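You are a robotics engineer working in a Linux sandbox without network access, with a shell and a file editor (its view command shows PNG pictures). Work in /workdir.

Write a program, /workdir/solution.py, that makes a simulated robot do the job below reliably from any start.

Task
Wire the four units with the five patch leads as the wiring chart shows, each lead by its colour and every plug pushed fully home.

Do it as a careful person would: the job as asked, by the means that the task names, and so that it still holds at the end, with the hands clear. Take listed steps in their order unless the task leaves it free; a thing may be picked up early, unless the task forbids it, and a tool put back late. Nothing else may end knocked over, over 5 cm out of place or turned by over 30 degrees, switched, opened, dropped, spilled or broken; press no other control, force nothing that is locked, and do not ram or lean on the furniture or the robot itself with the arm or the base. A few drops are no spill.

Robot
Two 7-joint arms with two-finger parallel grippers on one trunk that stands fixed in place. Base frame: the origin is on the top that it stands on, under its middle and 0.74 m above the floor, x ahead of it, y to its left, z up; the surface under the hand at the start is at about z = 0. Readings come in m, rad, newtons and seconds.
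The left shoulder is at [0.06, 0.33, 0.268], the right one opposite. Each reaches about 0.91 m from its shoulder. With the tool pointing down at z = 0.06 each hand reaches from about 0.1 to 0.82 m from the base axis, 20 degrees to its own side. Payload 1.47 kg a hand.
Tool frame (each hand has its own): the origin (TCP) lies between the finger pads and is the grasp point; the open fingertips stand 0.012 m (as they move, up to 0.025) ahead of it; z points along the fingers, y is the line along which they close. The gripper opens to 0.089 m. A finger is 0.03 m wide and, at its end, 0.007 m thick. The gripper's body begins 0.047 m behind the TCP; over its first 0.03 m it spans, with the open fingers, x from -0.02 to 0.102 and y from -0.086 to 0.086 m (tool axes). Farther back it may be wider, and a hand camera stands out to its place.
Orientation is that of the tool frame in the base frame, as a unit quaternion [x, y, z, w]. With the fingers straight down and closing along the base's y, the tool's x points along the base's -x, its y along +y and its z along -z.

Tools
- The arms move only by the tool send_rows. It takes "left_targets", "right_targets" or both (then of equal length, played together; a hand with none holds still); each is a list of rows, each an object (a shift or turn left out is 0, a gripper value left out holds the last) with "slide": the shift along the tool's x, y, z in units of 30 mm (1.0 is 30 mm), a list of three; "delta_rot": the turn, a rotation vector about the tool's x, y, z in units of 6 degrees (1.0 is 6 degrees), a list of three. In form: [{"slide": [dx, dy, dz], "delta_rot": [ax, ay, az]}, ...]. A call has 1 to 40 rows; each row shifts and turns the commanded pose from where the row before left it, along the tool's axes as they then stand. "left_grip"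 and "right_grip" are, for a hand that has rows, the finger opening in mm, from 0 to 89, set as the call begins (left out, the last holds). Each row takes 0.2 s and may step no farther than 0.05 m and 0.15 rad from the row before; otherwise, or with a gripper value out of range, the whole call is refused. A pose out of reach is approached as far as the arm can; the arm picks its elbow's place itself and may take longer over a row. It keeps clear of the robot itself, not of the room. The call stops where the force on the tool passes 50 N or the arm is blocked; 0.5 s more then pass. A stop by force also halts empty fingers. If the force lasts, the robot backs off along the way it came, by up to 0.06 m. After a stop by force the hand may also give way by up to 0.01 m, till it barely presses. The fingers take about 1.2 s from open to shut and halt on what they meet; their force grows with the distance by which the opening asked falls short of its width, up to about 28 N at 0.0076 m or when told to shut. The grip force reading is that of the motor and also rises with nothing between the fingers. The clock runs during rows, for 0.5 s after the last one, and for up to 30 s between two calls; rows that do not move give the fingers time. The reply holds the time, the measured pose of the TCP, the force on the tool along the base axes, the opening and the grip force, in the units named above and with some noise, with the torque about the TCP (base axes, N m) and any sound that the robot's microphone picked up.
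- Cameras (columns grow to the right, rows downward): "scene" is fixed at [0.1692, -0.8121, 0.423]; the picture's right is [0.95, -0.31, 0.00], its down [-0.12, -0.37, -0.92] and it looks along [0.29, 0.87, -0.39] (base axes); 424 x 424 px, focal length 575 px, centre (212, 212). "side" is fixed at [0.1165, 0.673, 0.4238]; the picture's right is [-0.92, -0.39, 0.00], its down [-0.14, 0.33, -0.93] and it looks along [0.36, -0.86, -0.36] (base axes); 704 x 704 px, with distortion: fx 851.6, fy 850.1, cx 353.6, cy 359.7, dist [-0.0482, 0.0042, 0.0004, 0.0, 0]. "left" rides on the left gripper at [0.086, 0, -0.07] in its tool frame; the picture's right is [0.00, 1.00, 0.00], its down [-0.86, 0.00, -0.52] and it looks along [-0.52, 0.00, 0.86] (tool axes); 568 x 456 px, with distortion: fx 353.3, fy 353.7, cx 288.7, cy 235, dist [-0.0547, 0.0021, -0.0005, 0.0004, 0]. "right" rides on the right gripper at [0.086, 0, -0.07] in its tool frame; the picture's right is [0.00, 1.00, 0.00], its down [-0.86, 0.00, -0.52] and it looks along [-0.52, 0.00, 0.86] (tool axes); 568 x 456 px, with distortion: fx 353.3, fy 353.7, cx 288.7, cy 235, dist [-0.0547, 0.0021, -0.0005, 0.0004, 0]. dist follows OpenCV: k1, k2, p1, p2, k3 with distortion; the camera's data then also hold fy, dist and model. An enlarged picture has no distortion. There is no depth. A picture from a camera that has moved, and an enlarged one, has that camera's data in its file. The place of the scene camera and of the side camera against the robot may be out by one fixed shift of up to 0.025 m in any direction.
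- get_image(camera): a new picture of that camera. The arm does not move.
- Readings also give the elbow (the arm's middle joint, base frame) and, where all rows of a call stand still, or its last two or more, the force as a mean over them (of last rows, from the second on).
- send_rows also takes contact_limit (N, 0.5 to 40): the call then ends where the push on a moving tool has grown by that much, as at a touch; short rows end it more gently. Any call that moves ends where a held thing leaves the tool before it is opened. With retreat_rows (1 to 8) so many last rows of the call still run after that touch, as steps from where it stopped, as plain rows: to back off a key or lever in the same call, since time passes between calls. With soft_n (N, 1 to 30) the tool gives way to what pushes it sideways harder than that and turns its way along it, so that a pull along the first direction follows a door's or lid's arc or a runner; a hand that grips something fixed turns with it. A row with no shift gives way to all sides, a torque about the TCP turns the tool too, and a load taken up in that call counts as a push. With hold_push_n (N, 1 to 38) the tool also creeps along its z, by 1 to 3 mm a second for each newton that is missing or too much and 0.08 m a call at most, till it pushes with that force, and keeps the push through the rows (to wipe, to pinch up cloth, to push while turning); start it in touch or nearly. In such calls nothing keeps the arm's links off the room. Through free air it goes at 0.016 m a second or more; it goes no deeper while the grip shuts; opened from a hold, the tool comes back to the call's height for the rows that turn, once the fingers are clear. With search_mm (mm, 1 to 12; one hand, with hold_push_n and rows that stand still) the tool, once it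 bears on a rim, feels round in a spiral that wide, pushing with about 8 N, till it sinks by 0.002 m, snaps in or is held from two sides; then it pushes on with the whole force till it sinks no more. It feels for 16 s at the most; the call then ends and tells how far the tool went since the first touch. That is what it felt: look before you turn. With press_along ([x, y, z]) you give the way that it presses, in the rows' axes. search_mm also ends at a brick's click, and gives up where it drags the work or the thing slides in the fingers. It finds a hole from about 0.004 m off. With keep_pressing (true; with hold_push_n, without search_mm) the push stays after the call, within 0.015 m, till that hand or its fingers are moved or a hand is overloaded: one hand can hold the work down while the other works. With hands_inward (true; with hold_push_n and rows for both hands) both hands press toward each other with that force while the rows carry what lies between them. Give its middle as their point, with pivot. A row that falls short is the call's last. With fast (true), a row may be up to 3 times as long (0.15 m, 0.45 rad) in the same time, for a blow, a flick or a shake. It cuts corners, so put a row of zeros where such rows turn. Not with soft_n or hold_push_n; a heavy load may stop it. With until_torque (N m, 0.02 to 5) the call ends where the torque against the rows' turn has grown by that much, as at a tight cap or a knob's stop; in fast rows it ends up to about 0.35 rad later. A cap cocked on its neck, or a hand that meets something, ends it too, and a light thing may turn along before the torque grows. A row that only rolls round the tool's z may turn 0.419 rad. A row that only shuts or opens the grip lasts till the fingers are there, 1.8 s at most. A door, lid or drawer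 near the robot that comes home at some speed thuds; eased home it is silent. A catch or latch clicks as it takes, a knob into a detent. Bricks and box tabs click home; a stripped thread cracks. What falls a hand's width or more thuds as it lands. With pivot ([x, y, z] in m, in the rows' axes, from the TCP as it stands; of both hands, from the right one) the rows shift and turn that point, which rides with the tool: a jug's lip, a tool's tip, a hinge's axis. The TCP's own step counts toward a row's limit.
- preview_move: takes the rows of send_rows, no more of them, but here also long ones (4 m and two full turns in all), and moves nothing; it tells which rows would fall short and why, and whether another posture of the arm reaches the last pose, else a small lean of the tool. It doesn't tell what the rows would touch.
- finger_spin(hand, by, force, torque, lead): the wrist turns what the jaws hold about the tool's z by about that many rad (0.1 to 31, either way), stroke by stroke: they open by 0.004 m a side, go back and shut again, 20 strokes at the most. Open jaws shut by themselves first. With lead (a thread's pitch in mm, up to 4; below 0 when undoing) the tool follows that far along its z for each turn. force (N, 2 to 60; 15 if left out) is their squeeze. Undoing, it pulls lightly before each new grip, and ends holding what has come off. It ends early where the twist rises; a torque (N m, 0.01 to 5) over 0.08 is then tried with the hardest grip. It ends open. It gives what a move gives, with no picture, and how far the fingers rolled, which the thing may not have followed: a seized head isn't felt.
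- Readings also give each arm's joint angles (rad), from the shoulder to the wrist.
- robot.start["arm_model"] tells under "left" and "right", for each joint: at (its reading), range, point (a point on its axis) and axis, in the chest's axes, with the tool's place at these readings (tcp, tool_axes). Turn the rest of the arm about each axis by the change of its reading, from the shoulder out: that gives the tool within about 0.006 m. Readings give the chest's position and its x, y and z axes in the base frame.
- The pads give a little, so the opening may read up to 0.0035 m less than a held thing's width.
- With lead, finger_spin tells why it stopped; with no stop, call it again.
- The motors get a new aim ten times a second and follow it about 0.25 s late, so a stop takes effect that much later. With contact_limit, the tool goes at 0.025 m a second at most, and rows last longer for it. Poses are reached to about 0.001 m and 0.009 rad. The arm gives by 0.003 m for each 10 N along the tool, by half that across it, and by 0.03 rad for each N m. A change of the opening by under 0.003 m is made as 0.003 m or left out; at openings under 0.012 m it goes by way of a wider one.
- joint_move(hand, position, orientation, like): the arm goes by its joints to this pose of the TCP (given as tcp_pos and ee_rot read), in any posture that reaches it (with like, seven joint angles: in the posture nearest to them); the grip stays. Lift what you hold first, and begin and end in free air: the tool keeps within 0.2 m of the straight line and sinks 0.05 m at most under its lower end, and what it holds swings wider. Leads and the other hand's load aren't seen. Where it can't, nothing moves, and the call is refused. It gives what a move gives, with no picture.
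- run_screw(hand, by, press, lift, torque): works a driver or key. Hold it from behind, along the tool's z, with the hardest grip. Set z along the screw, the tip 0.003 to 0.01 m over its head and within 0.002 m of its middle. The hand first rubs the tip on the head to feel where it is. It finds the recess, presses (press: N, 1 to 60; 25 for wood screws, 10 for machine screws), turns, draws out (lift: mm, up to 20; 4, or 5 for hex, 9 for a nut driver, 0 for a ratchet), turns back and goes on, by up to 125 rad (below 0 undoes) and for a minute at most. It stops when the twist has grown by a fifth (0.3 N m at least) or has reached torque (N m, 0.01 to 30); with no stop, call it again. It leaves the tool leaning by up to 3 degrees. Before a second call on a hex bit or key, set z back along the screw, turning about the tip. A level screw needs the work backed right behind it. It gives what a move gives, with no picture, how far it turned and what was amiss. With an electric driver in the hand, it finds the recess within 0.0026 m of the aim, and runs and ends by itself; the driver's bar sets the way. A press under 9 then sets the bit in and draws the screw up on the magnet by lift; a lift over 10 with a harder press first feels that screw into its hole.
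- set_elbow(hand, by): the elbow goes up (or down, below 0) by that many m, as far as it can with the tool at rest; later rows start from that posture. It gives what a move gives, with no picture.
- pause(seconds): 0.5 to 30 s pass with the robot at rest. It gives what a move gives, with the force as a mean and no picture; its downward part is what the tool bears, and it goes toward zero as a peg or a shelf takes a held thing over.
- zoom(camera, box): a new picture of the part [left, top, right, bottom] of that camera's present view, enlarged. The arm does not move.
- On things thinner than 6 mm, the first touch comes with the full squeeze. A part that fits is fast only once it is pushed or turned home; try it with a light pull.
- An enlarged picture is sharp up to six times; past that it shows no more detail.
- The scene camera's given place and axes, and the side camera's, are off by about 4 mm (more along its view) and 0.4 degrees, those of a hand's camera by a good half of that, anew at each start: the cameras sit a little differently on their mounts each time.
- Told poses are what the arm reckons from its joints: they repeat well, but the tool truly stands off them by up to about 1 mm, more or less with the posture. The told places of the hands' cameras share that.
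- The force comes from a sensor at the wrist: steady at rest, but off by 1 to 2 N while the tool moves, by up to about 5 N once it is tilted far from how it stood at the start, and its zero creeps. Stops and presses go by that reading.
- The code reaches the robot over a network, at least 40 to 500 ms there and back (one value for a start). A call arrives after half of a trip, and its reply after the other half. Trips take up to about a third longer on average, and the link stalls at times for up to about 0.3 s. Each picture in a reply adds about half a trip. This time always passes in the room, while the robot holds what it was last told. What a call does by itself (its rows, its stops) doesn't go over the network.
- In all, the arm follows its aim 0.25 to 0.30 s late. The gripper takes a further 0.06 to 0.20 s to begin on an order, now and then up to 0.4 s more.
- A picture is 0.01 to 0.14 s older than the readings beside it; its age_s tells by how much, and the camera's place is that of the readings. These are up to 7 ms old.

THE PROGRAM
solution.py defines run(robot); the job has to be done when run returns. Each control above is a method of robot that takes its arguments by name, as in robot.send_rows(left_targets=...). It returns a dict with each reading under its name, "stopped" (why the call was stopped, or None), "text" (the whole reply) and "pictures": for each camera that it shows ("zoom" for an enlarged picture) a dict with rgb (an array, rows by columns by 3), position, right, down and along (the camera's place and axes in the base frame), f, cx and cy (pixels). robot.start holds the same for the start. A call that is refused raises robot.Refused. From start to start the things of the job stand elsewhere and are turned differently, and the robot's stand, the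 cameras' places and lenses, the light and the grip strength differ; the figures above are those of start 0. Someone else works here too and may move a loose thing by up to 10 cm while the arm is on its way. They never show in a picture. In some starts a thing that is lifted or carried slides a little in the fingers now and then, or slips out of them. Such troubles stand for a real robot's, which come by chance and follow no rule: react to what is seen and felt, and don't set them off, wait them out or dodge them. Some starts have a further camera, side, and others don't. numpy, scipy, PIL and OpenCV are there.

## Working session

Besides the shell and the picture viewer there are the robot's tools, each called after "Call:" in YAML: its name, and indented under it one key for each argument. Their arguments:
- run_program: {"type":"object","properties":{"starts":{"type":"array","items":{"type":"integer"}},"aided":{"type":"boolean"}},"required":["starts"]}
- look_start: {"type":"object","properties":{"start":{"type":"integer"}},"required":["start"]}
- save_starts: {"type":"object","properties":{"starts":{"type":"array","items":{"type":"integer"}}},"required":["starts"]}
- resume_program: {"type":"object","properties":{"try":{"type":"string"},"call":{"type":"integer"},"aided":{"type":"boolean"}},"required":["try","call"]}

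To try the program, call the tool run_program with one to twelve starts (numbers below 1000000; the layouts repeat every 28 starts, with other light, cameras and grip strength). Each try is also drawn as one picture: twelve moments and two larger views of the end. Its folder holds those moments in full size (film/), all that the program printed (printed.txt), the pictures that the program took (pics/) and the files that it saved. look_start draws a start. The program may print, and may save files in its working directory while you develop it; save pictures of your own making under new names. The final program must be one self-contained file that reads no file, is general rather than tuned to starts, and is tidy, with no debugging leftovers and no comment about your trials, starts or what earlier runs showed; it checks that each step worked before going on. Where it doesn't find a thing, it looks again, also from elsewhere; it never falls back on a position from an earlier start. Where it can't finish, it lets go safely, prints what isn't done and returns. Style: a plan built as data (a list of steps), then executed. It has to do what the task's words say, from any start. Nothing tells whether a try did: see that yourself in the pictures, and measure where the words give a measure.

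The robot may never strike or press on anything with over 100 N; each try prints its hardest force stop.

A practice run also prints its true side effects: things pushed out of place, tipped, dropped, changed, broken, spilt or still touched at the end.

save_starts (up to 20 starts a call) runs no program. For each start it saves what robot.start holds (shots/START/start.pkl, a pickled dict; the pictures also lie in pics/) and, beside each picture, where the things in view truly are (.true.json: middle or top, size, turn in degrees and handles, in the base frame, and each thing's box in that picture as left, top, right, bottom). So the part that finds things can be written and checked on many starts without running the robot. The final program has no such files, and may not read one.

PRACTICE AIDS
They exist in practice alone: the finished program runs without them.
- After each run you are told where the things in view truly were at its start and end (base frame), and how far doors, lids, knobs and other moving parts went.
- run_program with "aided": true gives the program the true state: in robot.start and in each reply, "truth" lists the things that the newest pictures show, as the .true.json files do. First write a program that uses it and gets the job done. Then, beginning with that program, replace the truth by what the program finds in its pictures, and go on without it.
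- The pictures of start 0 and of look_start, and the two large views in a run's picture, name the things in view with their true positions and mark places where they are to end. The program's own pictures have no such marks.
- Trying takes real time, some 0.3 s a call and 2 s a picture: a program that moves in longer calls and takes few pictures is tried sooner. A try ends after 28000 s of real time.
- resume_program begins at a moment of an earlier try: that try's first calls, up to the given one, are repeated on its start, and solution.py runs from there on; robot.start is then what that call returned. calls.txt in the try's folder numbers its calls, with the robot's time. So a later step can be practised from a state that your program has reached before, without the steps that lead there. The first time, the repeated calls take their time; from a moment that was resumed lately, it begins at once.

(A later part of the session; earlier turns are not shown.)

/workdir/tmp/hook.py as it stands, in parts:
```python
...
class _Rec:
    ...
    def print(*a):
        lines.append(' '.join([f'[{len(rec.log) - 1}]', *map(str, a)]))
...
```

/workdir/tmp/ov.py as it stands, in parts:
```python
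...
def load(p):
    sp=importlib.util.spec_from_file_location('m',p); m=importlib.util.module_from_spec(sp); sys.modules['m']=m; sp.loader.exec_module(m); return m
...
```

Call:
run_program:
  starts: [476,479,482,485,488,491,494,497,499,501,503,505]

```text
start 476: the program ran to its end; ended at 1365 s after 486 calls; force stops 0; side effects: none; picture: runs/041_start476/film.png
truly, at the start (base frame, m): orange patch lead middle [0.298, 0.093, 0.003]; orange patch plug middle [0.419, 0.118, 0.007], turned -104.0 degrees; orange patch plug middle [0.403, 0.054, 0.007], turned -104.0 degrees; green patch lead middle [0.254, -0.092, 0.003]; green patch plug middle [0.368, -0.124, 0.007], turned -122.0 degrees; green patch plug middle [0.333, -0.18, 0.007], turned -122.0 degrees; yellow patch lead middle [0.238, 0.158, 0.003]; yellow patch plug middle [0.349, 0.201, 0.007], turned -85.0 degrees; yellow patch plug middle [0.355, 0.135, 0.007], turned -85.0 degrees; blue patch lead middle [0.27, -0.319, 0.003]; blue patch plug middle [0.374, -0.262, 0.007], turned -77.0 degrees; blue patch plug middle [0.389, -0.326, 0.007], turned -77.0 degrees; red patch lead middle [0.318, -0.121, 0.009]; red patch plug middle [0.409, -0.046, 0.007], turned -67.0 degrees; red patch plug middle [0.434, -0.107, 0.007], turned -67.0 degrees; small parts carton middle [0.575, 0.258, 0.045], turned -88.0 degrees
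truly, at the end (base frame, m): orange patch lead middle [0.341, 0.128, 0.016]; orange patch plug middle [0.45, 0.178, 0.036], turned -90.0 degrees; orange patch plug middle [0.45, 0.108, 0.036], turned -89.0 degrees; green patch lead middle [0.349, 0.02, 0.025]; green patch plug middle [0.45, -0.044, 0.036], turned -90.0 degrees; green patch plug middle [0.45, 0.064, 0.036], turned 146.0 degrees; yellow patch lead middle [0.351, -0.09, 0.018]; yellow patch plug middle [0.45, 0.02, 0.036], turned -89.0 degrees; yellow patch plug middle [0.45, -0.196, 0.036], turned -90.0 degrees; blue patch lead middle [0.343, -0.164, 0.016]; blue patch plug middle [0.45, -0.088, 0.036], turned -90.0 degrees; blue patch plug middle [0.45, -0.24, 0.036], turned -90.0 degrees; red patch lead middle [0.343, -0.208, 0.017]; red patch plug middle [0.451, -0.132, 0.036], turned -90.0 degrees; red patch plug middle [0.45, -0.284, 0.036], turned -90.0 degrees; brass thumb nut middle [0.297, 0.379, 0.009], turned -90.0 degrees
plug_in: the yellow plug has shifted too far in the fingers
plug_in: the blue plug does not go home

start 479: the program ran to its end; ended at 1237 s after 442 calls; force stops 0; side effects: none; picture: runs/041_start479/film.png
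truly, at the start (base frame, m): orange patch lead middle [0.269, 0.114, 0.004]; orange patch plug middle [0.387, 0.089, 0.007], turned -117.0 degrees; orange patch plug middle [0.354, 0.032, 0.007], turned -118.0 degrees; green patch lead middle [0.241, -0.146, 0.008]; green patch plug middle [0.343, -0.17, 0.008], turned -120.0 degrees; green patch plug middle [0.353, -0.19, 0.007], turned -100.0 degrees; yellow patch lead middle [0.26, 0.167, 0.004]; yellow patch plug middle [0.373, 0.205, 0.007], turned -89.0 degrees; yellow patch plug middle [0.374, 0.138, 0.007], turned -88.0 degrees; blue patch lead middle [0.145, -0.189, 0.004]; blue patch plug middle [0.255, -0.133, 0.007], turned -78.0 degrees; blue patch plug middle [0.262, -0.224, 0.007], turned -92.0 degrees; red patch lead middle [0.246, -0.083, 0.003]; red patch plug middle [0.345, -0.018, 0.007], turned -72.0 degrees; red patch plug middle [0.365, -0.08, 0.007], turned -74.0 degrees; small parts carton middle [0.575, 0.258, 0.045], turned -88.0 degrees
truly, at the end (base frame, m): orange patch lead middle [0.351, 0.122, 0.015]; orange patch plug middle [0.45, 0.108, 0.036], turned -90.0 degrees; orange patch plug middle [0.45, 0.178, 0.036], turned -89.0 degrees; green patch lead middle [0.34, 0.007, 0.017]; green patch plug middle [0.45, 0.064, 0.036], turned -90.0 degrees; green patch plug middle [0.45, -0.044, 0.036], turned -90.0 degrees; yellow patch lead middle [0.371, -0.088, 0.026]; yellow patch plug middle [0.45, 0.02, 0.036], turned 91.0 degrees; yellow patch plug middle [0.451, -0.196, 0.036], turned 90.0 degrees; blue patch lead middle [0.343, -0.167, 0.016]; blue patch plug middle [0.451, -0.088, 0.036], turned -90.0 degrees; blue patch plug middle [0.451, -0.24, 0.036], turned -90.0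 degrees; red patch lead middle [0.342, -0.207, 0.019]; red patch plug middle [0.451, -0.132, 0.036], turned -90.0 degrees; red patch plug middle [0.451, -0.284, 0.036], turned -90.0 degrees; white bleeder resistor middle [0.402, 0.368, 0.02], turned -90.0 degrees
plug_in: the fingers shut to 2.1 mm at the green plug
plug_in: the fingers shut to 1.6 mm at the green plug
plug_in: the plug slipped out of the fingers

start 482: the program ran to its end; ended at 865 s after 363 calls; force stops 0; side effects: none; picture: runs/041_start482/film.png
truly, at the start (base frame, m): orange patch lead middle [0.262, 0.104, 0.003]; orange patch plug middle [0.38, 0.117, 0.007], turned -100.0 degrees; orange patch plug middle [0.368, 0.052, 0.007], turned -100.0 degrees; green patch lead middle [0.152, -0.107, 0.004]; green patch plug middle [0.263, -0.06, 0.007], turned -84.0 degrees; green patch plug middle [0.27, -0.141, 0.007], turned -90.0 degrees; yellow patch lead middle [0.268, 0.262, 0.003]; yellow patch plug middle [0.383, 0.292, 0.007], turned -92.0 degrees; yellow patch plug middle [0.381, 0.226, 0.007], turned -92.0 degrees; blue patch lead middle [0.267, -0.333, 0.003]; blue patch plug middle [0.361, -0.26, 0.007], turned -68.0 degrees; blue patch plug middle [0.385, -0.321, 0.007], turned -68.0 degrees; red patch lead middle [0.254, -0.144, 0.003]; red patch plug middle [0.339, -0.061, 0.007], turned -64.0 degrees; red patch plug middle [0.37, -0.12, 0.007], turned -62.0 degrees; wiring chart middle [0.595, -0.043, 0.148], turned -89.0 degrees
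truly, at the end (base frame, m): orange patch lead middle [0.289, 0.147, 0.016]; orange patch plug middle [0.4, 0.178, 0.036], turned -90.0 degrees; orange patch plug middle [0.4, 0.108, 0.036], turned -90.0 degrees; green patch lead middle [0.29, 0.012, 0.016]; green patch plug middle [0.4, 0.064, 0.036], turned -90.0 degrees; green patch plug middle [0.4, -0.044, 0.036], turned -90.0 degrees; yellow patch lead middle [0.3, -0.088, 0.02]; yellow patch plug middle [0.4, 0.02, 0.036], turned -90.0 degrees; yellow patch plug middle [0.4, -0.196, 0.036], turned -90.0 degrees; blue patch lead middle [0.293, -0.166, 0.017]; blue patch plug middle [0.4, -0.088, 0.036], turned -90.0 degrees; blue patch plug middle [0.4, -0.24, 0.036], turned -90.0 degrees; red patch lead middle [0.293, -0.208, 0.016]; red patch plug middle [0.401, -0.132, 0.036], turned -90.0 degrees; red patch plug middle [0.401, -0.284, 0.036], turned -90.0 degrees; brass thumb nut middle [0.247, 0.379, 0.009], turned -90.0 degrees

start 485: the program ran to its end; ended at 754 s after 326 calls; force stops 0; side effects: none; picture: runs/041_start485/film.png
truly, at the start (base frame, m): orange patch lead middle [0.285, 0.024, 0.003]; orange patch plug middle [0.368, 0.108, 0.007], turned -61.0 degrees; orange patch plug middle [0.401, 0.051, 0.007], turned -61.0 degrees; green patch lead middle [0.174, -0.08, 0.003]; green patch plug middle [0.285, -0.039, 0.007], turned -86.0 degrees; green patch plug middle [0.29, -0.105, 0.007], turned -86.0 degrees; yellow patch lead middle [0.273, 0.185, 0.003]; yellow patch plug middle [0.385, 0.225, 0.007], turned -86.0 degrees; yellow patch plug middle [0.389, 0.159, 0.007], turned -86.0 degrees; blue patch lead middle [0.222, -0.292, 0.003]; blue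 patch plug middle [0.33, -0.242, 0.007], turned -81.0 degrees; blue patch plug middle [0.34, -0.308, 0.007], turned -81.0 degrees; red patch lead middle [0.257, -0.115, 0.004]; red patch plug middle [0.356, -0.048, 0.007], turned -72.0 degrees; red patch plug middle [0.376, -0.111, 0.007], turned -73.0 degrees; wiring chart middle [0.64, -0.038, 0.148], turned -90.0 degrees
truly, at the end (base frame, m): orange patch lead middle [0.339, 0.145, 0.016]; orange patch plug middle [0.45, 0.178, 0.036], turned -90.0 degrees; orange patch plug middle [0.45, 0.108, 0.036], turned -90.0 degrees; green patch lead middle [0.34, 0.011, 0.015]; green patch plug middle [0.45, 0.064, 0.036], turned -90.0 degrees; green patch plug middle [0.45, -0.044, 0.036], turned -90.0 degrees; yellow patch lead middle [0.35, -0.09, 0.019]; yellow patch plug middle [0.45, 0.02, 0.036], turned -90.0 degrees; yellow patch plug middle [0.451, -0.196, 0.036], turned -90.0 degrees; blue patch lead middle [0.343, -0.166, 0.016]; blue patch plug middle [0.45, -0.088, 0.036], turned -90.0 degrees; blue patch plug middle [0.451, -0.24, 0.036], turned -90.0 degrees; red patch lead middle [0.343, -0.209, 0.018]; red patch plug middle [0.45, -0.132, 0.036], turned -90.0 degrees; red patch plug middle [0.451, -0.284, 0.036], turned -90.0 degrees; brass thumb nut middle [0.297, 0.379, 0.009], turned -90.0 degrees

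start 488: the program ran to its end; ended at 801 s after 324 calls; force stops 0; side effects: none; picture: runs/041_start488/film.png
truly, at the start (base frame, m): orange patch lead middle [0.3, 0.114, 0.004]; orange patch plug middle [0.433, 0.106, 0.007], turned -105.0 degrees; orange patch plug middle [0.373, 0.029, 0.007], turned -113.0 degrees; green patch lead middle [0.29, -0.162, 0.004]; green patch plug middle [0.402, -0.12, 0.007], turned -82.0 degrees; green patch plug middle [0.406, -0.176, 0.007], turned -82.0 degrees; yellow patch lead middle [0.322, 0.246, 0.003]; yellow patch plug middle [0.439, 0.227, 0.007], turned -116.0 degrees; yellow patch plug middle [0.411, 0.167, 0.007], turned -116.0 degrees; blue patch lead middle [0.32, -0.242, 0.003]; blue patch plug middle [0.438, -0.262, 0.007], turned -115.0 degrees; blue patch plug middle [0.408, -0.322, 0.007], turned -117.0 degrees; red patch lead middle [0.233, 0.051, 0.003]; red patch plug middle [0.35, 0.069, 0.007], turned -102.0 degrees; red patch plug middle [0.342, 0.0, 0.007], turned -98.0 degrees; small parts carton middle [0.575, 0.258, 0.045], turned -88.0 degrees
truly, at the end (base frame, m): orange patch lead middle [0.339, 0.144, 0.017]; orange patch plug middle [0.45, 0.178, 0.036], turned -90.0 degrees; orange patch plug middle [0.45, 0.108, 0.036], turned -90.0 degrees; green patch lead middle [0.34, 0.008, 0.016]; green patch plug middle [0.45, 0.064, 0.036], turned -90.0 degrees; green patch plug middle [0.45, -0.044, 0.036], turned -90.0 degrees; yellow patch lead middle [0.35, -0.087, 0.019]; yellow patch plug middle [0.45, 0.02, 0.036], turned -90.0 degrees; yellow patch plug middle [0.45, -0.196, 0.036], turned -90.0 degrees; blue patch lead middle [0.343, -0.165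, 0.016]; blue patch plug middle [0.451, -0.088, 0.036], turned -90.0 degrees; blue patch plug middle [0.451, -0.24, 0.036], turned -90.0 degrees; red patch lead middle [0.343, -0.21, 0.016]; red patch plug middle [0.451, -0.132, 0.036], turned -90.0 degrees; red patch plug middle [0.451, -0.284, 0.036], turned -90.0 degrees; brass thumb nut middle [0.297, 0.379, 0.009], turned -90.0 degrees

start 491: the program ran to its end; ended at 807 s after 315 calls; force stops 0; side effects: none; picture: runs/041_start491/film.png
truly, at the start (base frame, m): orange patch lead middle [0.321, -0.02, 0.004]; orange patch plug middle [0.423, 0.014, 0.007], turned -89.0 degrees; orange patch plug middle [0.424, -0.052, 0.007], turned -89.0 degrees; green patch lead middle [0.156, -0.082, 0.003]; green patch plug middle [0.272, -0.055, 0.007], turned -93.0 degrees; green patch plug middle [0.269, -0.121, 0.007], turned -93.0 degrees; yellow patch lead middle [0.306, 0.259, 0.003]; yellow patch plug middle [0.425, 0.26, 0.007], turned -105.0 degrees; yellow patch plug middle [0.407, 0.197, 0.007], turned -105.0 degrees; blue patch lead middle [0.224, -0.265, 0.003]; blue patch plug middle [0.343, -0.273, 0.007], turned -110.0 degrees; blue patch plug middle [0.32, -0.335, 0.007], turned -110.0 degrees; red patch lead middle [0.221, 0.029, 0.003]; red patch plug middle [0.334, 0.067, 0.007], turned -88.0 degrees; red patch plug middle [0.337, 0.001, 0.007], turned -88.0 degrees; small parts carton middle [0.575, 0.258, 0.045], turned -88.0 degrees
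truly, at the end (base frame, m): orange patch lead middle [0.35, 0.144, 0.015]; orange patch plug middle [0.45, 0.178, 0.036], turned -90.0 degrees; orange patch plug middle [0.45, 0.108, 0.036], turned -90.0 degrees; green patch lead middle [0.34, 0.008, 0.016]; green patch plug middle [0.45, 0.064, 0.036], turned -90.0 degrees; green patch plug middle [0.45, -0.044, 0.036], turned -90.0 degrees; yellow patch lead middle [0.35, -0.087, 0.019]; yellow patch plug middle [0.45, 0.02, 0.036], turned -90.0 degrees; yellow patch plug middle [0.451, -0.196, 0.036], turned -90.0 degrees; blue patch lead middle [0.343, -0.166, 0.016]; blue patch plug middle [0.451, -0.088, 0.036], turned -90.0 degrees; blue patch plug middle [0.451, -0.24, 0.036], turned -90.0 degrees; red patch lead middle [0.343, -0.209, 0.016]; red patch plug middle [0.45, -0.132, 0.036], turned -90.0 degrees; red patch plug middle [0.451, -0.284, 0.036], turned -90.0 degrees; brass thumb nut middle [0.297, 0.379, 0.009], turned -90.0 degrees

start 494: the program ran to its end; ended at 779 s after 311 calls; force stops 0; side effects: none; picture: runs/041_start494/film.png
truly, at the start (base frame, m): orange patch lead middle [0.278, 0.108, 0.003]; orange patch plug middle [0.395, 0.091, 0.007], turned -114.0 degrees; orange patch plug middle [0.368, 0.031, 0.007], turned -114.0 degrees; green patch lead middle [0.16, -0.07, 0.003]; green patch plug middle [0.273, -0.036, 0.007], turned -89.0 degrees; green patch plug middle [0.274, -0.102, 0.007], turned -89.0 degrees; yellow patch lead middle [0.281, 0.261, 0.003]; yellow patch plug middle [0.398, 0.242, 0.007], turned -116.0 degrees; yellow patch plug middle [0.37, 0.182, 0.007], turned -116.0 degrees; blue patch lead middle [0.263, -0.272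, 0.003]; blue patch plug middle [0.377, -0.238, 0.007], turned -90.0 degrees; blue patch plug middle [0.377, -0.304, 0.007], turned -90.0 degrees; red patch lead middle [0.312, -0.149, 0.003]; red patch plug middle [0.414, -0.088, 0.007], turned -75.0 degrees; red patch plug middle [0.431, -0.152, 0.007], turned -75.0 degrees; small parts carton middle [0.575, 0.258, 0.045], turned -88.0 degrees
truly, at the end (base frame, m): orange patch lead middle [0.339, 0.147, 0.016]; orange patch plug middle [0.45, 0.178, 0.036], turned -90.0 degrees; orange patch plug middle [0.45, 0.108, 0.036], turned -90.0 degrees; green patch lead middle [0.34, 0.012, 0.017]; green patch plug middle [0.45, 0.064, 0.036], turned -90.0 degrees; green patch plug middle [0.45, -0.044, 0.036], turned -90.0 degrees; yellow patch lead middle [0.35, -0.088, 0.019]; yellow patch plug middle [0.45, 0.02, 0.036], turned -90.0 degrees; yellow patch plug middle [0.45, -0.196, 0.036], turned -90.0 degrees; blue patch lead middle [0.343, -0.165, 0.016]; blue patch plug middle [0.45, -0.088, 0.036], turned -90.0 degrees; blue patch plug middle [0.451, -0.24, 0.036], turned -90.0 degrees; red patch lead middle [0.344, -0.208, 0.014]; red patch plug middle [0.45, -0.132, 0.036], turned -90.0 degrees; red patch plug middle [0.451, -0.284, 0.036], turned -90.0 degrees; brass thumb nut middle [0.297, 0.379, 0.009], turned -90.0 degrees

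start 497: the program ran to its end; ended at 792 s after 305 calls; force stops 0; side effects: none; picture: runs/041_start497/film.png
truly, at the start (base frame, m): orange patch lead middle [0.313, 0.074, 0.003]; orange patch plug middle [0.429, 0.1, 0.007], turned -94.0 degrees; orange patch plug middle [0.425, 0.034, 0.007], turned -94.0 degrees; green patch lead middle [0.205, -0.128, 0.004]; green patch plug middle [0.299, -0.056, 0.007], turned -69.0 degrees; green patch plug middle [0.324, -0.118, 0.007], turned -69.0 degrees; yellow patch lead middle [0.271, 0.208, 0.003]; yellow patch plug middle [0.377, 0.263, 0.007], turned -79.0 degrees; yellow patch plug middle [0.39, 0.199, 0.007], turned -79.0 degrees; blue patch lead middle [0.319, -0.255, 0.003]; blue patch plug middle [0.43, -0.214, 0.007], turned -86.0 degrees; blue patch plug middle [0.435, -0.28, 0.007], turned -86.0 degrees; red patch lead middle [0.281, -0.07, 0.003]; red patch plug middle [0.396, -0.039, 0.007], turned -91.0 degrees; red patch plug middle [0.394, -0.105, 0.007], turned -91.0 degrees; small parts carton middle [0.575, 0.258, 0.045], turned -88.0 degrees
truly, at the end (base frame, m): orange patch lead middle [0.339, 0.145, 0.016]; orange patch plug middle [0.45, 0.178, 0.036], turned -90.0 degrees; orange patch plug middle [0.45, 0.108, 0.036], turned -90.0 degrees; green patch lead middle [0.34, 0.008, 0.015]; green patch plug middle [0.45, 0.064, 0.036], turned -90.0 degrees; green patch plug middle [0.45, -0.044, 0.036], turned -90.0 degrees; yellow patch lead middle [0.35, -0.086, 0.02]; yellow patch plug middle [0.45, 0.02, 0.036], turned -90.0 degrees; yellow patch plug middle [0.451, -0.196, 0.036], turned -90.0 degrees; blue patch lead middle [0.343, -0.162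, 0.017]; blue patch plug middle [0.45, -0.088, 0.036], turned -90.0 degrees; blue patch plug middle [0.451, -0.24, 0.036], turned -90.0 degrees; red patch lead middle [0.343, -0.206, 0.015]; red patch plug middle [0.45, -0.132, 0.036], turned -90.0 degrees; red patch plug middle [0.451, -0.284, 0.036], turned -90.0 degrees; brass thumb nut middle [0.297, 0.379, 0.009], turned -90.0 degrees

start 499: the program ran to its end; ended at 820 s after 331 calls; force stops 0; side effects: none; picture: runs/041_start499/film.png
truly, at the start (base frame, m): orange patch lead middle [0.288, 0.002, 0.004]; orange patch plug middle [0.391, 0.059, 0.007], turned -73.0 degrees; orange patch plug middle [0.404, 0.014, 0.007], turned -71.0 degrees; green patch lead middle [0.215, -0.155, 0.003]; green patch plug middle [0.329, -0.122, 0.007], turned -90.0 degrees; green patch plug middle [0.329, -0.188, 0.007], turned -90.0 degrees; yellow patch lead middle [0.379, 0.236, 0.003]; yellow patch plug middle [0.496, 0.256, 0.007], turned -96.0 degrees; yellow patch plug middle [0.489, 0.191, 0.007], turned -96.0 degrees; blue patch lead middle [0.257, -0.418, 0.003]; blue patch plug middle [0.349, -0.343, 0.007], turned -67.0 degrees; blue patch plug middle [0.375, -0.403, 0.007], turned -67.0 degrees; red patch lead middle [0.318, -0.063, 0.003]; red patch plug middle [0.433, -0.09, 0.007], turned -119.0 degrees; red patch plug middle [0.401, -0.149, 0.007], turned -120.0 degrees; small parts carton middle [0.575, 0.208, 0.045], turned -88.0 degrees
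truly, at the end (base frame, m): orange patch lead middle [0.339, 0.097, 0.017]; orange patch plug middle [0.45, 0.128, 0.036], turned -90.0 degrees; orange patch plug middle [0.45, 0.058, 0.036], turned -90.0 degrees; green patch lead middle [0.34, -0.039, 0.016]; green patch plug middle [0.45, 0.014, 0.036], turned -90.0 degrees; green patch plug middle [0.45, -0.094, 0.036], turned -90.0 degrees; yellow patch lead middle [0.351, -0.137, 0.017]; yellow patch plug middle [0.451, -0.03, 0.036], turned -90.0 degrees; yellow patch plug middle [0.45, -0.246, 0.036], turned -90.0 degrees; blue patch lead middle [0.343, -0.212, 0.018]; blue patch plug middle [0.451, -0.138, 0.036], turned -90.0 degrees; blue patch plug middle [0.451, -0.29, 0.036], turned -90.0 degrees; red patch lead middle [0.343, -0.259, 0.015]; red patch plug middle [0.45, -0.182, 0.036], turned -90.0 degrees; red patch plug middle [0.451, -0.334, 0.036], turned -90.0 degrees; brass thumb nut middle [0.297, 0.329, 0.009], turned -90.0 degrees

start 501: the program ran to its end; ended at 935 s after 366 calls; force stops 0; side effects: none; picture: runs/041_start501/film.png
truly, at the start (base frame, m): orange patch lead middle [0.31, 0.014, 0.003]; orange patch plug middle [0.427, 0.032, 0.007], turned -97.0 degrees; orange patch plug middle [0.419, -0.033, 0.007], turned -97.0 degrees; green patch lead middle [0.26, -0.232, 0.003]; green patch plug middle [0.356, -0.172, 0.007], turned -76.0 degrees; green patch plug middle [0.385, -0.236, 0.007], turned -81.0 degrees; yellow patch lead middle [0.388, 0.25, 0.003]; yellow patch plug middle [0.51, 0.237, 0.007], turned -119.0 degrees; yellow patch plug middle [0.478, 0.179, 0.007], turned -119.0 degrees; blue patch lead middle [0.294, -0.367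, 0.003]; blue patch plug middle [0.385, -0.29, 0.007], turned -66.0 degrees; blue patch plug middle [0.412, -0.35, 0.007], turned -66.0 degrees; red patch lead middle [0.265, -0.138, 0.003]; red patch plug middle [0.35, -0.051, 0.007], turned -59.0 degrees; red patch plug middle [0.377, -0.11, 0.007], turned -63.0 degrees; small parts carton middle [0.575, 0.208, 0.045], turned -88.0 degrees
truly, at the end (base frame, m): orange patch lead middle [0.339, 0.097, 0.016]; orange patch plug middle [0.45, 0.128, 0.036], turned -90.0 degrees; orange patch plug middle [0.45, 0.058, 0.036], turned -89.0 degrees; green patch lead middle [0.341, -0.042, 0.015]; green patch plug middle [0.45, 0.014, 0.036], turned -90.0 degrees; green patch plug middle [0.45, -0.094, 0.036], turned -90.0 degrees; yellow patch lead middle [0.381, -0.139, 0.04]; yellow patch plug middle [0.45, -0.03, 0.036], turned -90.0 degrees; yellow patch plug middle [0.451, -0.246, 0.036], turned 90.0 degrees; blue patch lead middle [0.343, -0.217, 0.016]; blue patch plug middle [0.45, -0.138, 0.036], turned -90.0 degrees; blue patch plug middle [0.451, -0.29, 0.036], turned -90.0 degrees; red patch lead middle [0.342, -0.258, 0.018]; red patch plug middle [0.451, -0.182, 0.036], turned -90.0 degrees; red patch plug middle [0.451, -0.334, 0.036], turned -90.0 degrees; brass thumb nut middle [0.305, 0.395, 0.009], turned -90.0 degrees

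start 503: the program ran to its end; ended at 894 s after 383 calls; force stops 0; side effects: none; picture: runs/041_start503/film.png
truly, at the start (base frame, m): orange patch lead middle [0.287, 0.076, 0.003]; orange patch plug middle [0.404, 0.098, 0.007], turned -96.0 degrees; orange patch plug middle [0.397, 0.032, 0.007], turned -96.0 degrees; green patch lead middle [0.305, -0.235, 0.003]; green patch plug middle [0.386, -0.149, 0.007], turned -59.0 degrees; green patch plug middle [0.42, -0.206, 0.007], turned -59.0 degrees; yellow patch lead middle [0.379, 0.314, 0.003]; yellow patch plug middle [0.503, 0.302, 0.007], turned -128.0 degrees; yellow patch plug middle [0.463, 0.25, 0.007], turned -128.0 degrees; blue patch lead middle [0.263, -0.357, 0.003]; blue patch plug middle [0.362, -0.291, 0.007], turned -73.0 degrees; blue patch plug middle [0.382, -0.354, 0.007], turned -73.0 degrees; red patch lead middle [0.264, -0.029, 0.003]; red patch plug middle [0.38, -0.002, 0.007], turned -93.0 degrees; red patch plug middle [0.377, -0.068, 0.007], turned -93.0 degrees; wiring chart middle [0.643, -0.037, 0.148], turned -91.0 degrees
truly, at the end (base frame, m): orange patch lead middle [0.339, 0.147, 0.017]; orange patch plug middle [0.45, 0.178, 0.036], turned -90.0 degrees; orange patch plug middle [0.45, 0.108, 0.036], turned -90.0 degrees; green patch lead middle [0.34, 0.008, 0.016]; green patch plug middle [0.45, 0.064, 0.036], turned -90.0 degrees; green patch plug middle [0.451, -0.044, 0.036], turned -90.0 degrees; yellow patch lead middle [0.354, -0.1, 0.018]; yellow patch plug middle [0.45, 0.02, 0.036], turned -90.0 degrees; yellow patch plug middle [0.451, -0.196, 0.036], turned -90.0 degrees; blue patch lead middle [0.343, -0.169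, 0.019]; blue patch plug middle [0.451, -0.088, 0.036], turned 42.0 degrees; blue patch plug middle [0.451, -0.24, 0.036], turned -90.0 degrees; red patch lead middle [0.344, -0.206, 0.014]; red patch plug middle [0.45, -0.132, 0.036], turned -90.0 degrees; red patch plug middle [0.451, -0.284, 0.036], turned -90.0 degrees; brass thumb nut middle [0.297, 0.379, 0.009], turned -90.0 degrees

start 505: the program ran to its end; ended at 818 s after 323 calls; force stops 0; side effects: none; picture: runs/041_start505/film.png
truly, at the start (base frame, m): orange patch lead middle [0.303, 0.066, 0.003]; orange patch plug middle [0.414, 0.109, 0.007], turned -85.0 degrees; orange patch plug middle [0.42, 0.044, 0.007], turned -84.0 degrees; green patch lead middle [0.306, -0.158, 0.004]; green patch plug middle [0.419, -0.122, 0.007], turned -89.0 degrees; green patch plug middle [0.42, -0.188, 0.007], turned -89.0 degrees; yellow patch lead middle [0.389, 0.222, 0.005]; yellow patch plug middle [0.476, 0.288, 0.007], turned -57.0 degrees; yellow patch plug middle [0.512, 0.233, 0.007], turned -57.0 degrees; blue patch lead middle [0.211, -0.178, 0.003]; blue patch plug middle [0.329, -0.165, 0.007], turned -100.0 degrees; blue patch plug middle [0.318, -0.23, 0.007], turned -100.0 degrees; red patch lead middle [0.226, 0.055, 0.004]; red patch plug middle [0.35, 0.048, 0.007], turned -105.0 degrees; red patch plug middle [0.319, -0.007, 0.007], turned -104.0 degrees; wiring chart middle [0.645, -0.016, 0.148], turned -92.0 degrees
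truly, at the end (base frame, m): orange patch lead middle [0.339, 0.147, 0.016]; orange patch plug middle [0.45, 0.178, 0.036], turned -90.0 degrees; orange patch plug middle [0.45, 0.108, 0.036], turned -90.0 degrees; green patch lead middle [0.34, 0.008, 0.016]; green patch plug middle [0.45, 0.064, 0.036], turned -90.0 degrees; green patch plug middle [0.451, -0.044, 0.036], turned -90.0 degrees; yellow patch lead middle [0.352, -0.077, 0.022]; yellow patch plug middle [0.45, 0.02, 0.036], turned -90.0 degrees; yellow patch plug middle [0.451, -0.196, 0.036], turned -90.0 degrees; blue patch lead middle [0.343, -0.165, 0.016]; blue patch plug middle [0.45, -0.088, 0.036], turned -90.0 degrees; blue patch plug middle [0.451, -0.24, 0.036], turned -90.0 degrees; red patch lead middle [0.343, -0.206, 0.017]; red patch plug middle [0.451, -0.132, 0.036], turned -90.0 degrees; red patch plug middle [0.451, -0.284, 0.036], turned -90.0 degrees; brass thumb nut middle [0.297, 0.379, 0.009], turned -90.0 degrees
```

View /workdir/runs/041_start501/film.png

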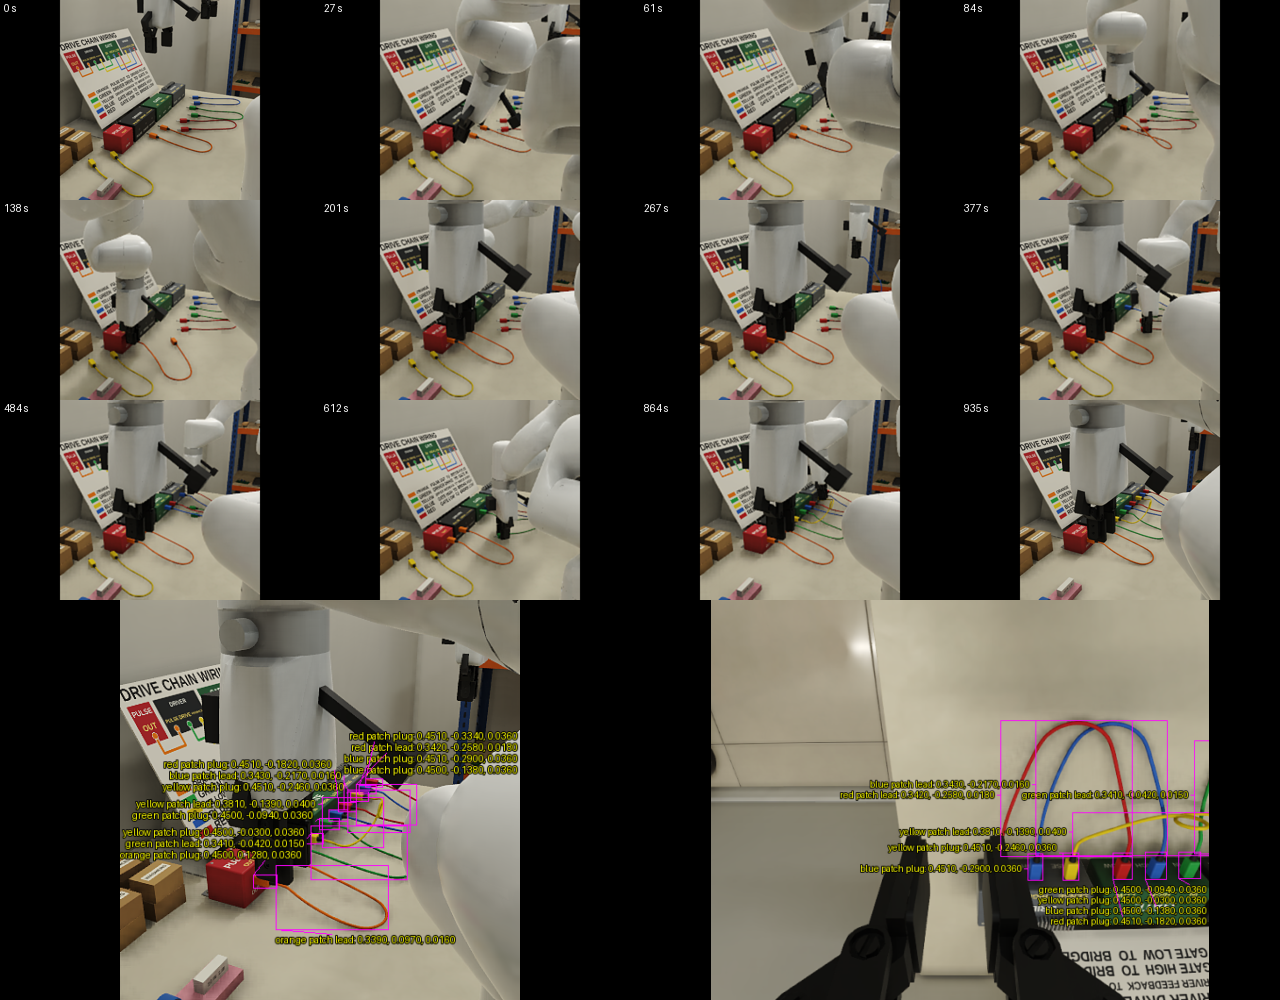

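```bash
cd /workdir; ls runs | grep -E "start(25|53|81|109|137|165|193|221|249|389|501)$"; ls runs/041_start501; ls shots | head -50; for s in 25 53; do [ -d shots/$s ] && grep -l "thumb" shots/$s/pics/*.true.json; done; python3 - <<'E'
import json,glob
for f in sorted(glob.glob('shots/*/pics/*.true.json')):
    s=int(f.split('/')[1])
    if s%28!=25: continue
    d=json.load(open(f))
    th=d if isinstance(d,list) else d.get('things',d)
    for t in th:
        if isinstance(t,dict) and 'nut' in str(t.get('name','')):
            print(f,t)
E
```

```text
018_start25
030_start193
031_start221
032_start221
033_start221
038_start389
041_start501
calls.txt
film
film.png
pics
printed.txt
solution.py
0
1
10
11
12
13
14
15
16
17
18
19
2
20
21
22
23
24
25
26
27
3
4
5
6
7
8
9
```

```bash
cd /workdir && ls shots/25/pics runs/041_start501/pics | head -30; grep -rl "nut" shots/*/pics/*.true.json | head; python3 - <<'E'
import json,glob
for f in sorted(glob.glob('shots/25/pics/*.true.json'))+sorted(glob.glob('shots/23/pics/*.true.json')):
    d=json.load(open(f))
    s=json.dumps(d)
    i=s.find('nut')
    print(f, s[max(0,i-30):i+160] if i>=0 else None)
E
grep -n "nut" runs/*start{25,193,221,389}/printed.txt | head
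```

```text
runs/041_start501/pics:
000_left.json
000_left.png
000_right.json
000_right.png
000_scene.json
000_scene.png
000_side.json
000_side.png
005_right.json
005_right.png
007_right.json
007_right.png
014_left.json
014_left.png
016_left.json
016_left.png
019_left.json
019_left.png
021_left.json
021_left.png
025_right.json
025_right.png
027_right.json
027_right.png
030_right.json
030_right.png
032_right.json
032_right.png
035_right.json
shots/25/pics/000_left.true.json None
shots/25/pics/000_right.true.json None
shots/25/pics/000_scene.true.json None
shots/25/pics/000_side.true.json None
shots/23/pics/000_left.true.json None
shots/23/pics/000_right.true.json None
shots/23/pics/000_scene.true.json None
shots/23/pics/000_side.true.json None
```

Call:
look_start:
  start: 501

```text
time_s: 0.0
left_tcp_pos: [0.3875, 0.0617, 0.3079]
left_ee_rot: [-0.001, 1.0, 0.001, 0.0]
left_ft_force: [0.0, 0.0, 0.0]
left_moment: [0.0, 0.0, 0.0]
left_width: 0.0888
left_finger_force: 0.0
left_joint angles: [0.698, -0.188, -0.01, 2.012, -0.003, 1.318, -2.45]
left_elbow: [0.0579, 0.333, 0.5659]
right_tcp_pos: [0.3547, -0.2969, 0.3641]
right_ee_rot: [-0.001, 1.0, 0.001, 0.0]
right_ft_force: [0.0, 0.0, 0.0]
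right_moment: [0.0, 0.0, 0.0]
right_width: 0.0888
right_finger_force: 0.0
right_joint angles: [1.293, -0.918, -0.661, 2.15, -0.52, 1.763, -2.402]
right_elbow: [0.0341, -0.5378, 0.479]
chest position: [-0.0, 0.0002, 0.268]
chest axes: [[1.0, 0.0004, 0.0], [-0.0004, 1.0, 0.0], [0.0, 0.0, 1.0]]
pictures: runs/042_start501/pics/000_scene.png, runs/042_start501/pics/000_right.png, runs/042_start501/pics/000_left.png, runs/042_start501/pics/000_side.png
```

```bash
cd /workdir && python3 - <<'E'
import json,glob,numpy as np
from PIL import Image, ImageDraw
out=[]
for run in ['041_start501','038_start389']:
    fs=sorted(glob.glob(f'runs/{run}/pics/*.json'))
    hits=[]
    for f in fs:
        d=json.load(open(f))
        if 'position' not in d: continue
        p=np.array([0.305,0.395,0.009])-np.array(d['position'])
        z=p@np.array(d['along'])
        if z<=0: continue
        u=d['cx']+d['f']*(p@np.array(d['right']))/z; v=d['cy']+d['f']*(p@np.array(d['down']))/z
        im=Image.open(f[:-5]+'.png')
        if 10<u<im.width-10 and 10<v<im.height-10: hits.append((f,u,v))
    print(run,[h[0].split('/')[-1] for h in hits])
    for h in ([hits[0],hits[-1]] if hits else []):
        im=Image.open(h[0][:-5]+'.png').convert('RGB'); dr=ImageDraw.Draw(im)
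        dr.ellipse([h[1]-18,h[2]-18,h[1]+18,h[2]+18],outline=(255,0,255)); dr.text((5,5),h[0],fill=(255,0,255))
        out.append(im.resize((568,456)))
W=Image.new('RGB',(568*2,456*2))
for i,im in enumerate(out): W.paste(im,(568*(i%2),456*(i//2)))
W.save('tmp/a.png')
E
```

```text
041_start501 ['000_side.json', '014_left.json', '016_left.json', '048_left.json', '065_left.json']
038_start389 ['014_left.json', '016_left.json', '065_left.json']
```

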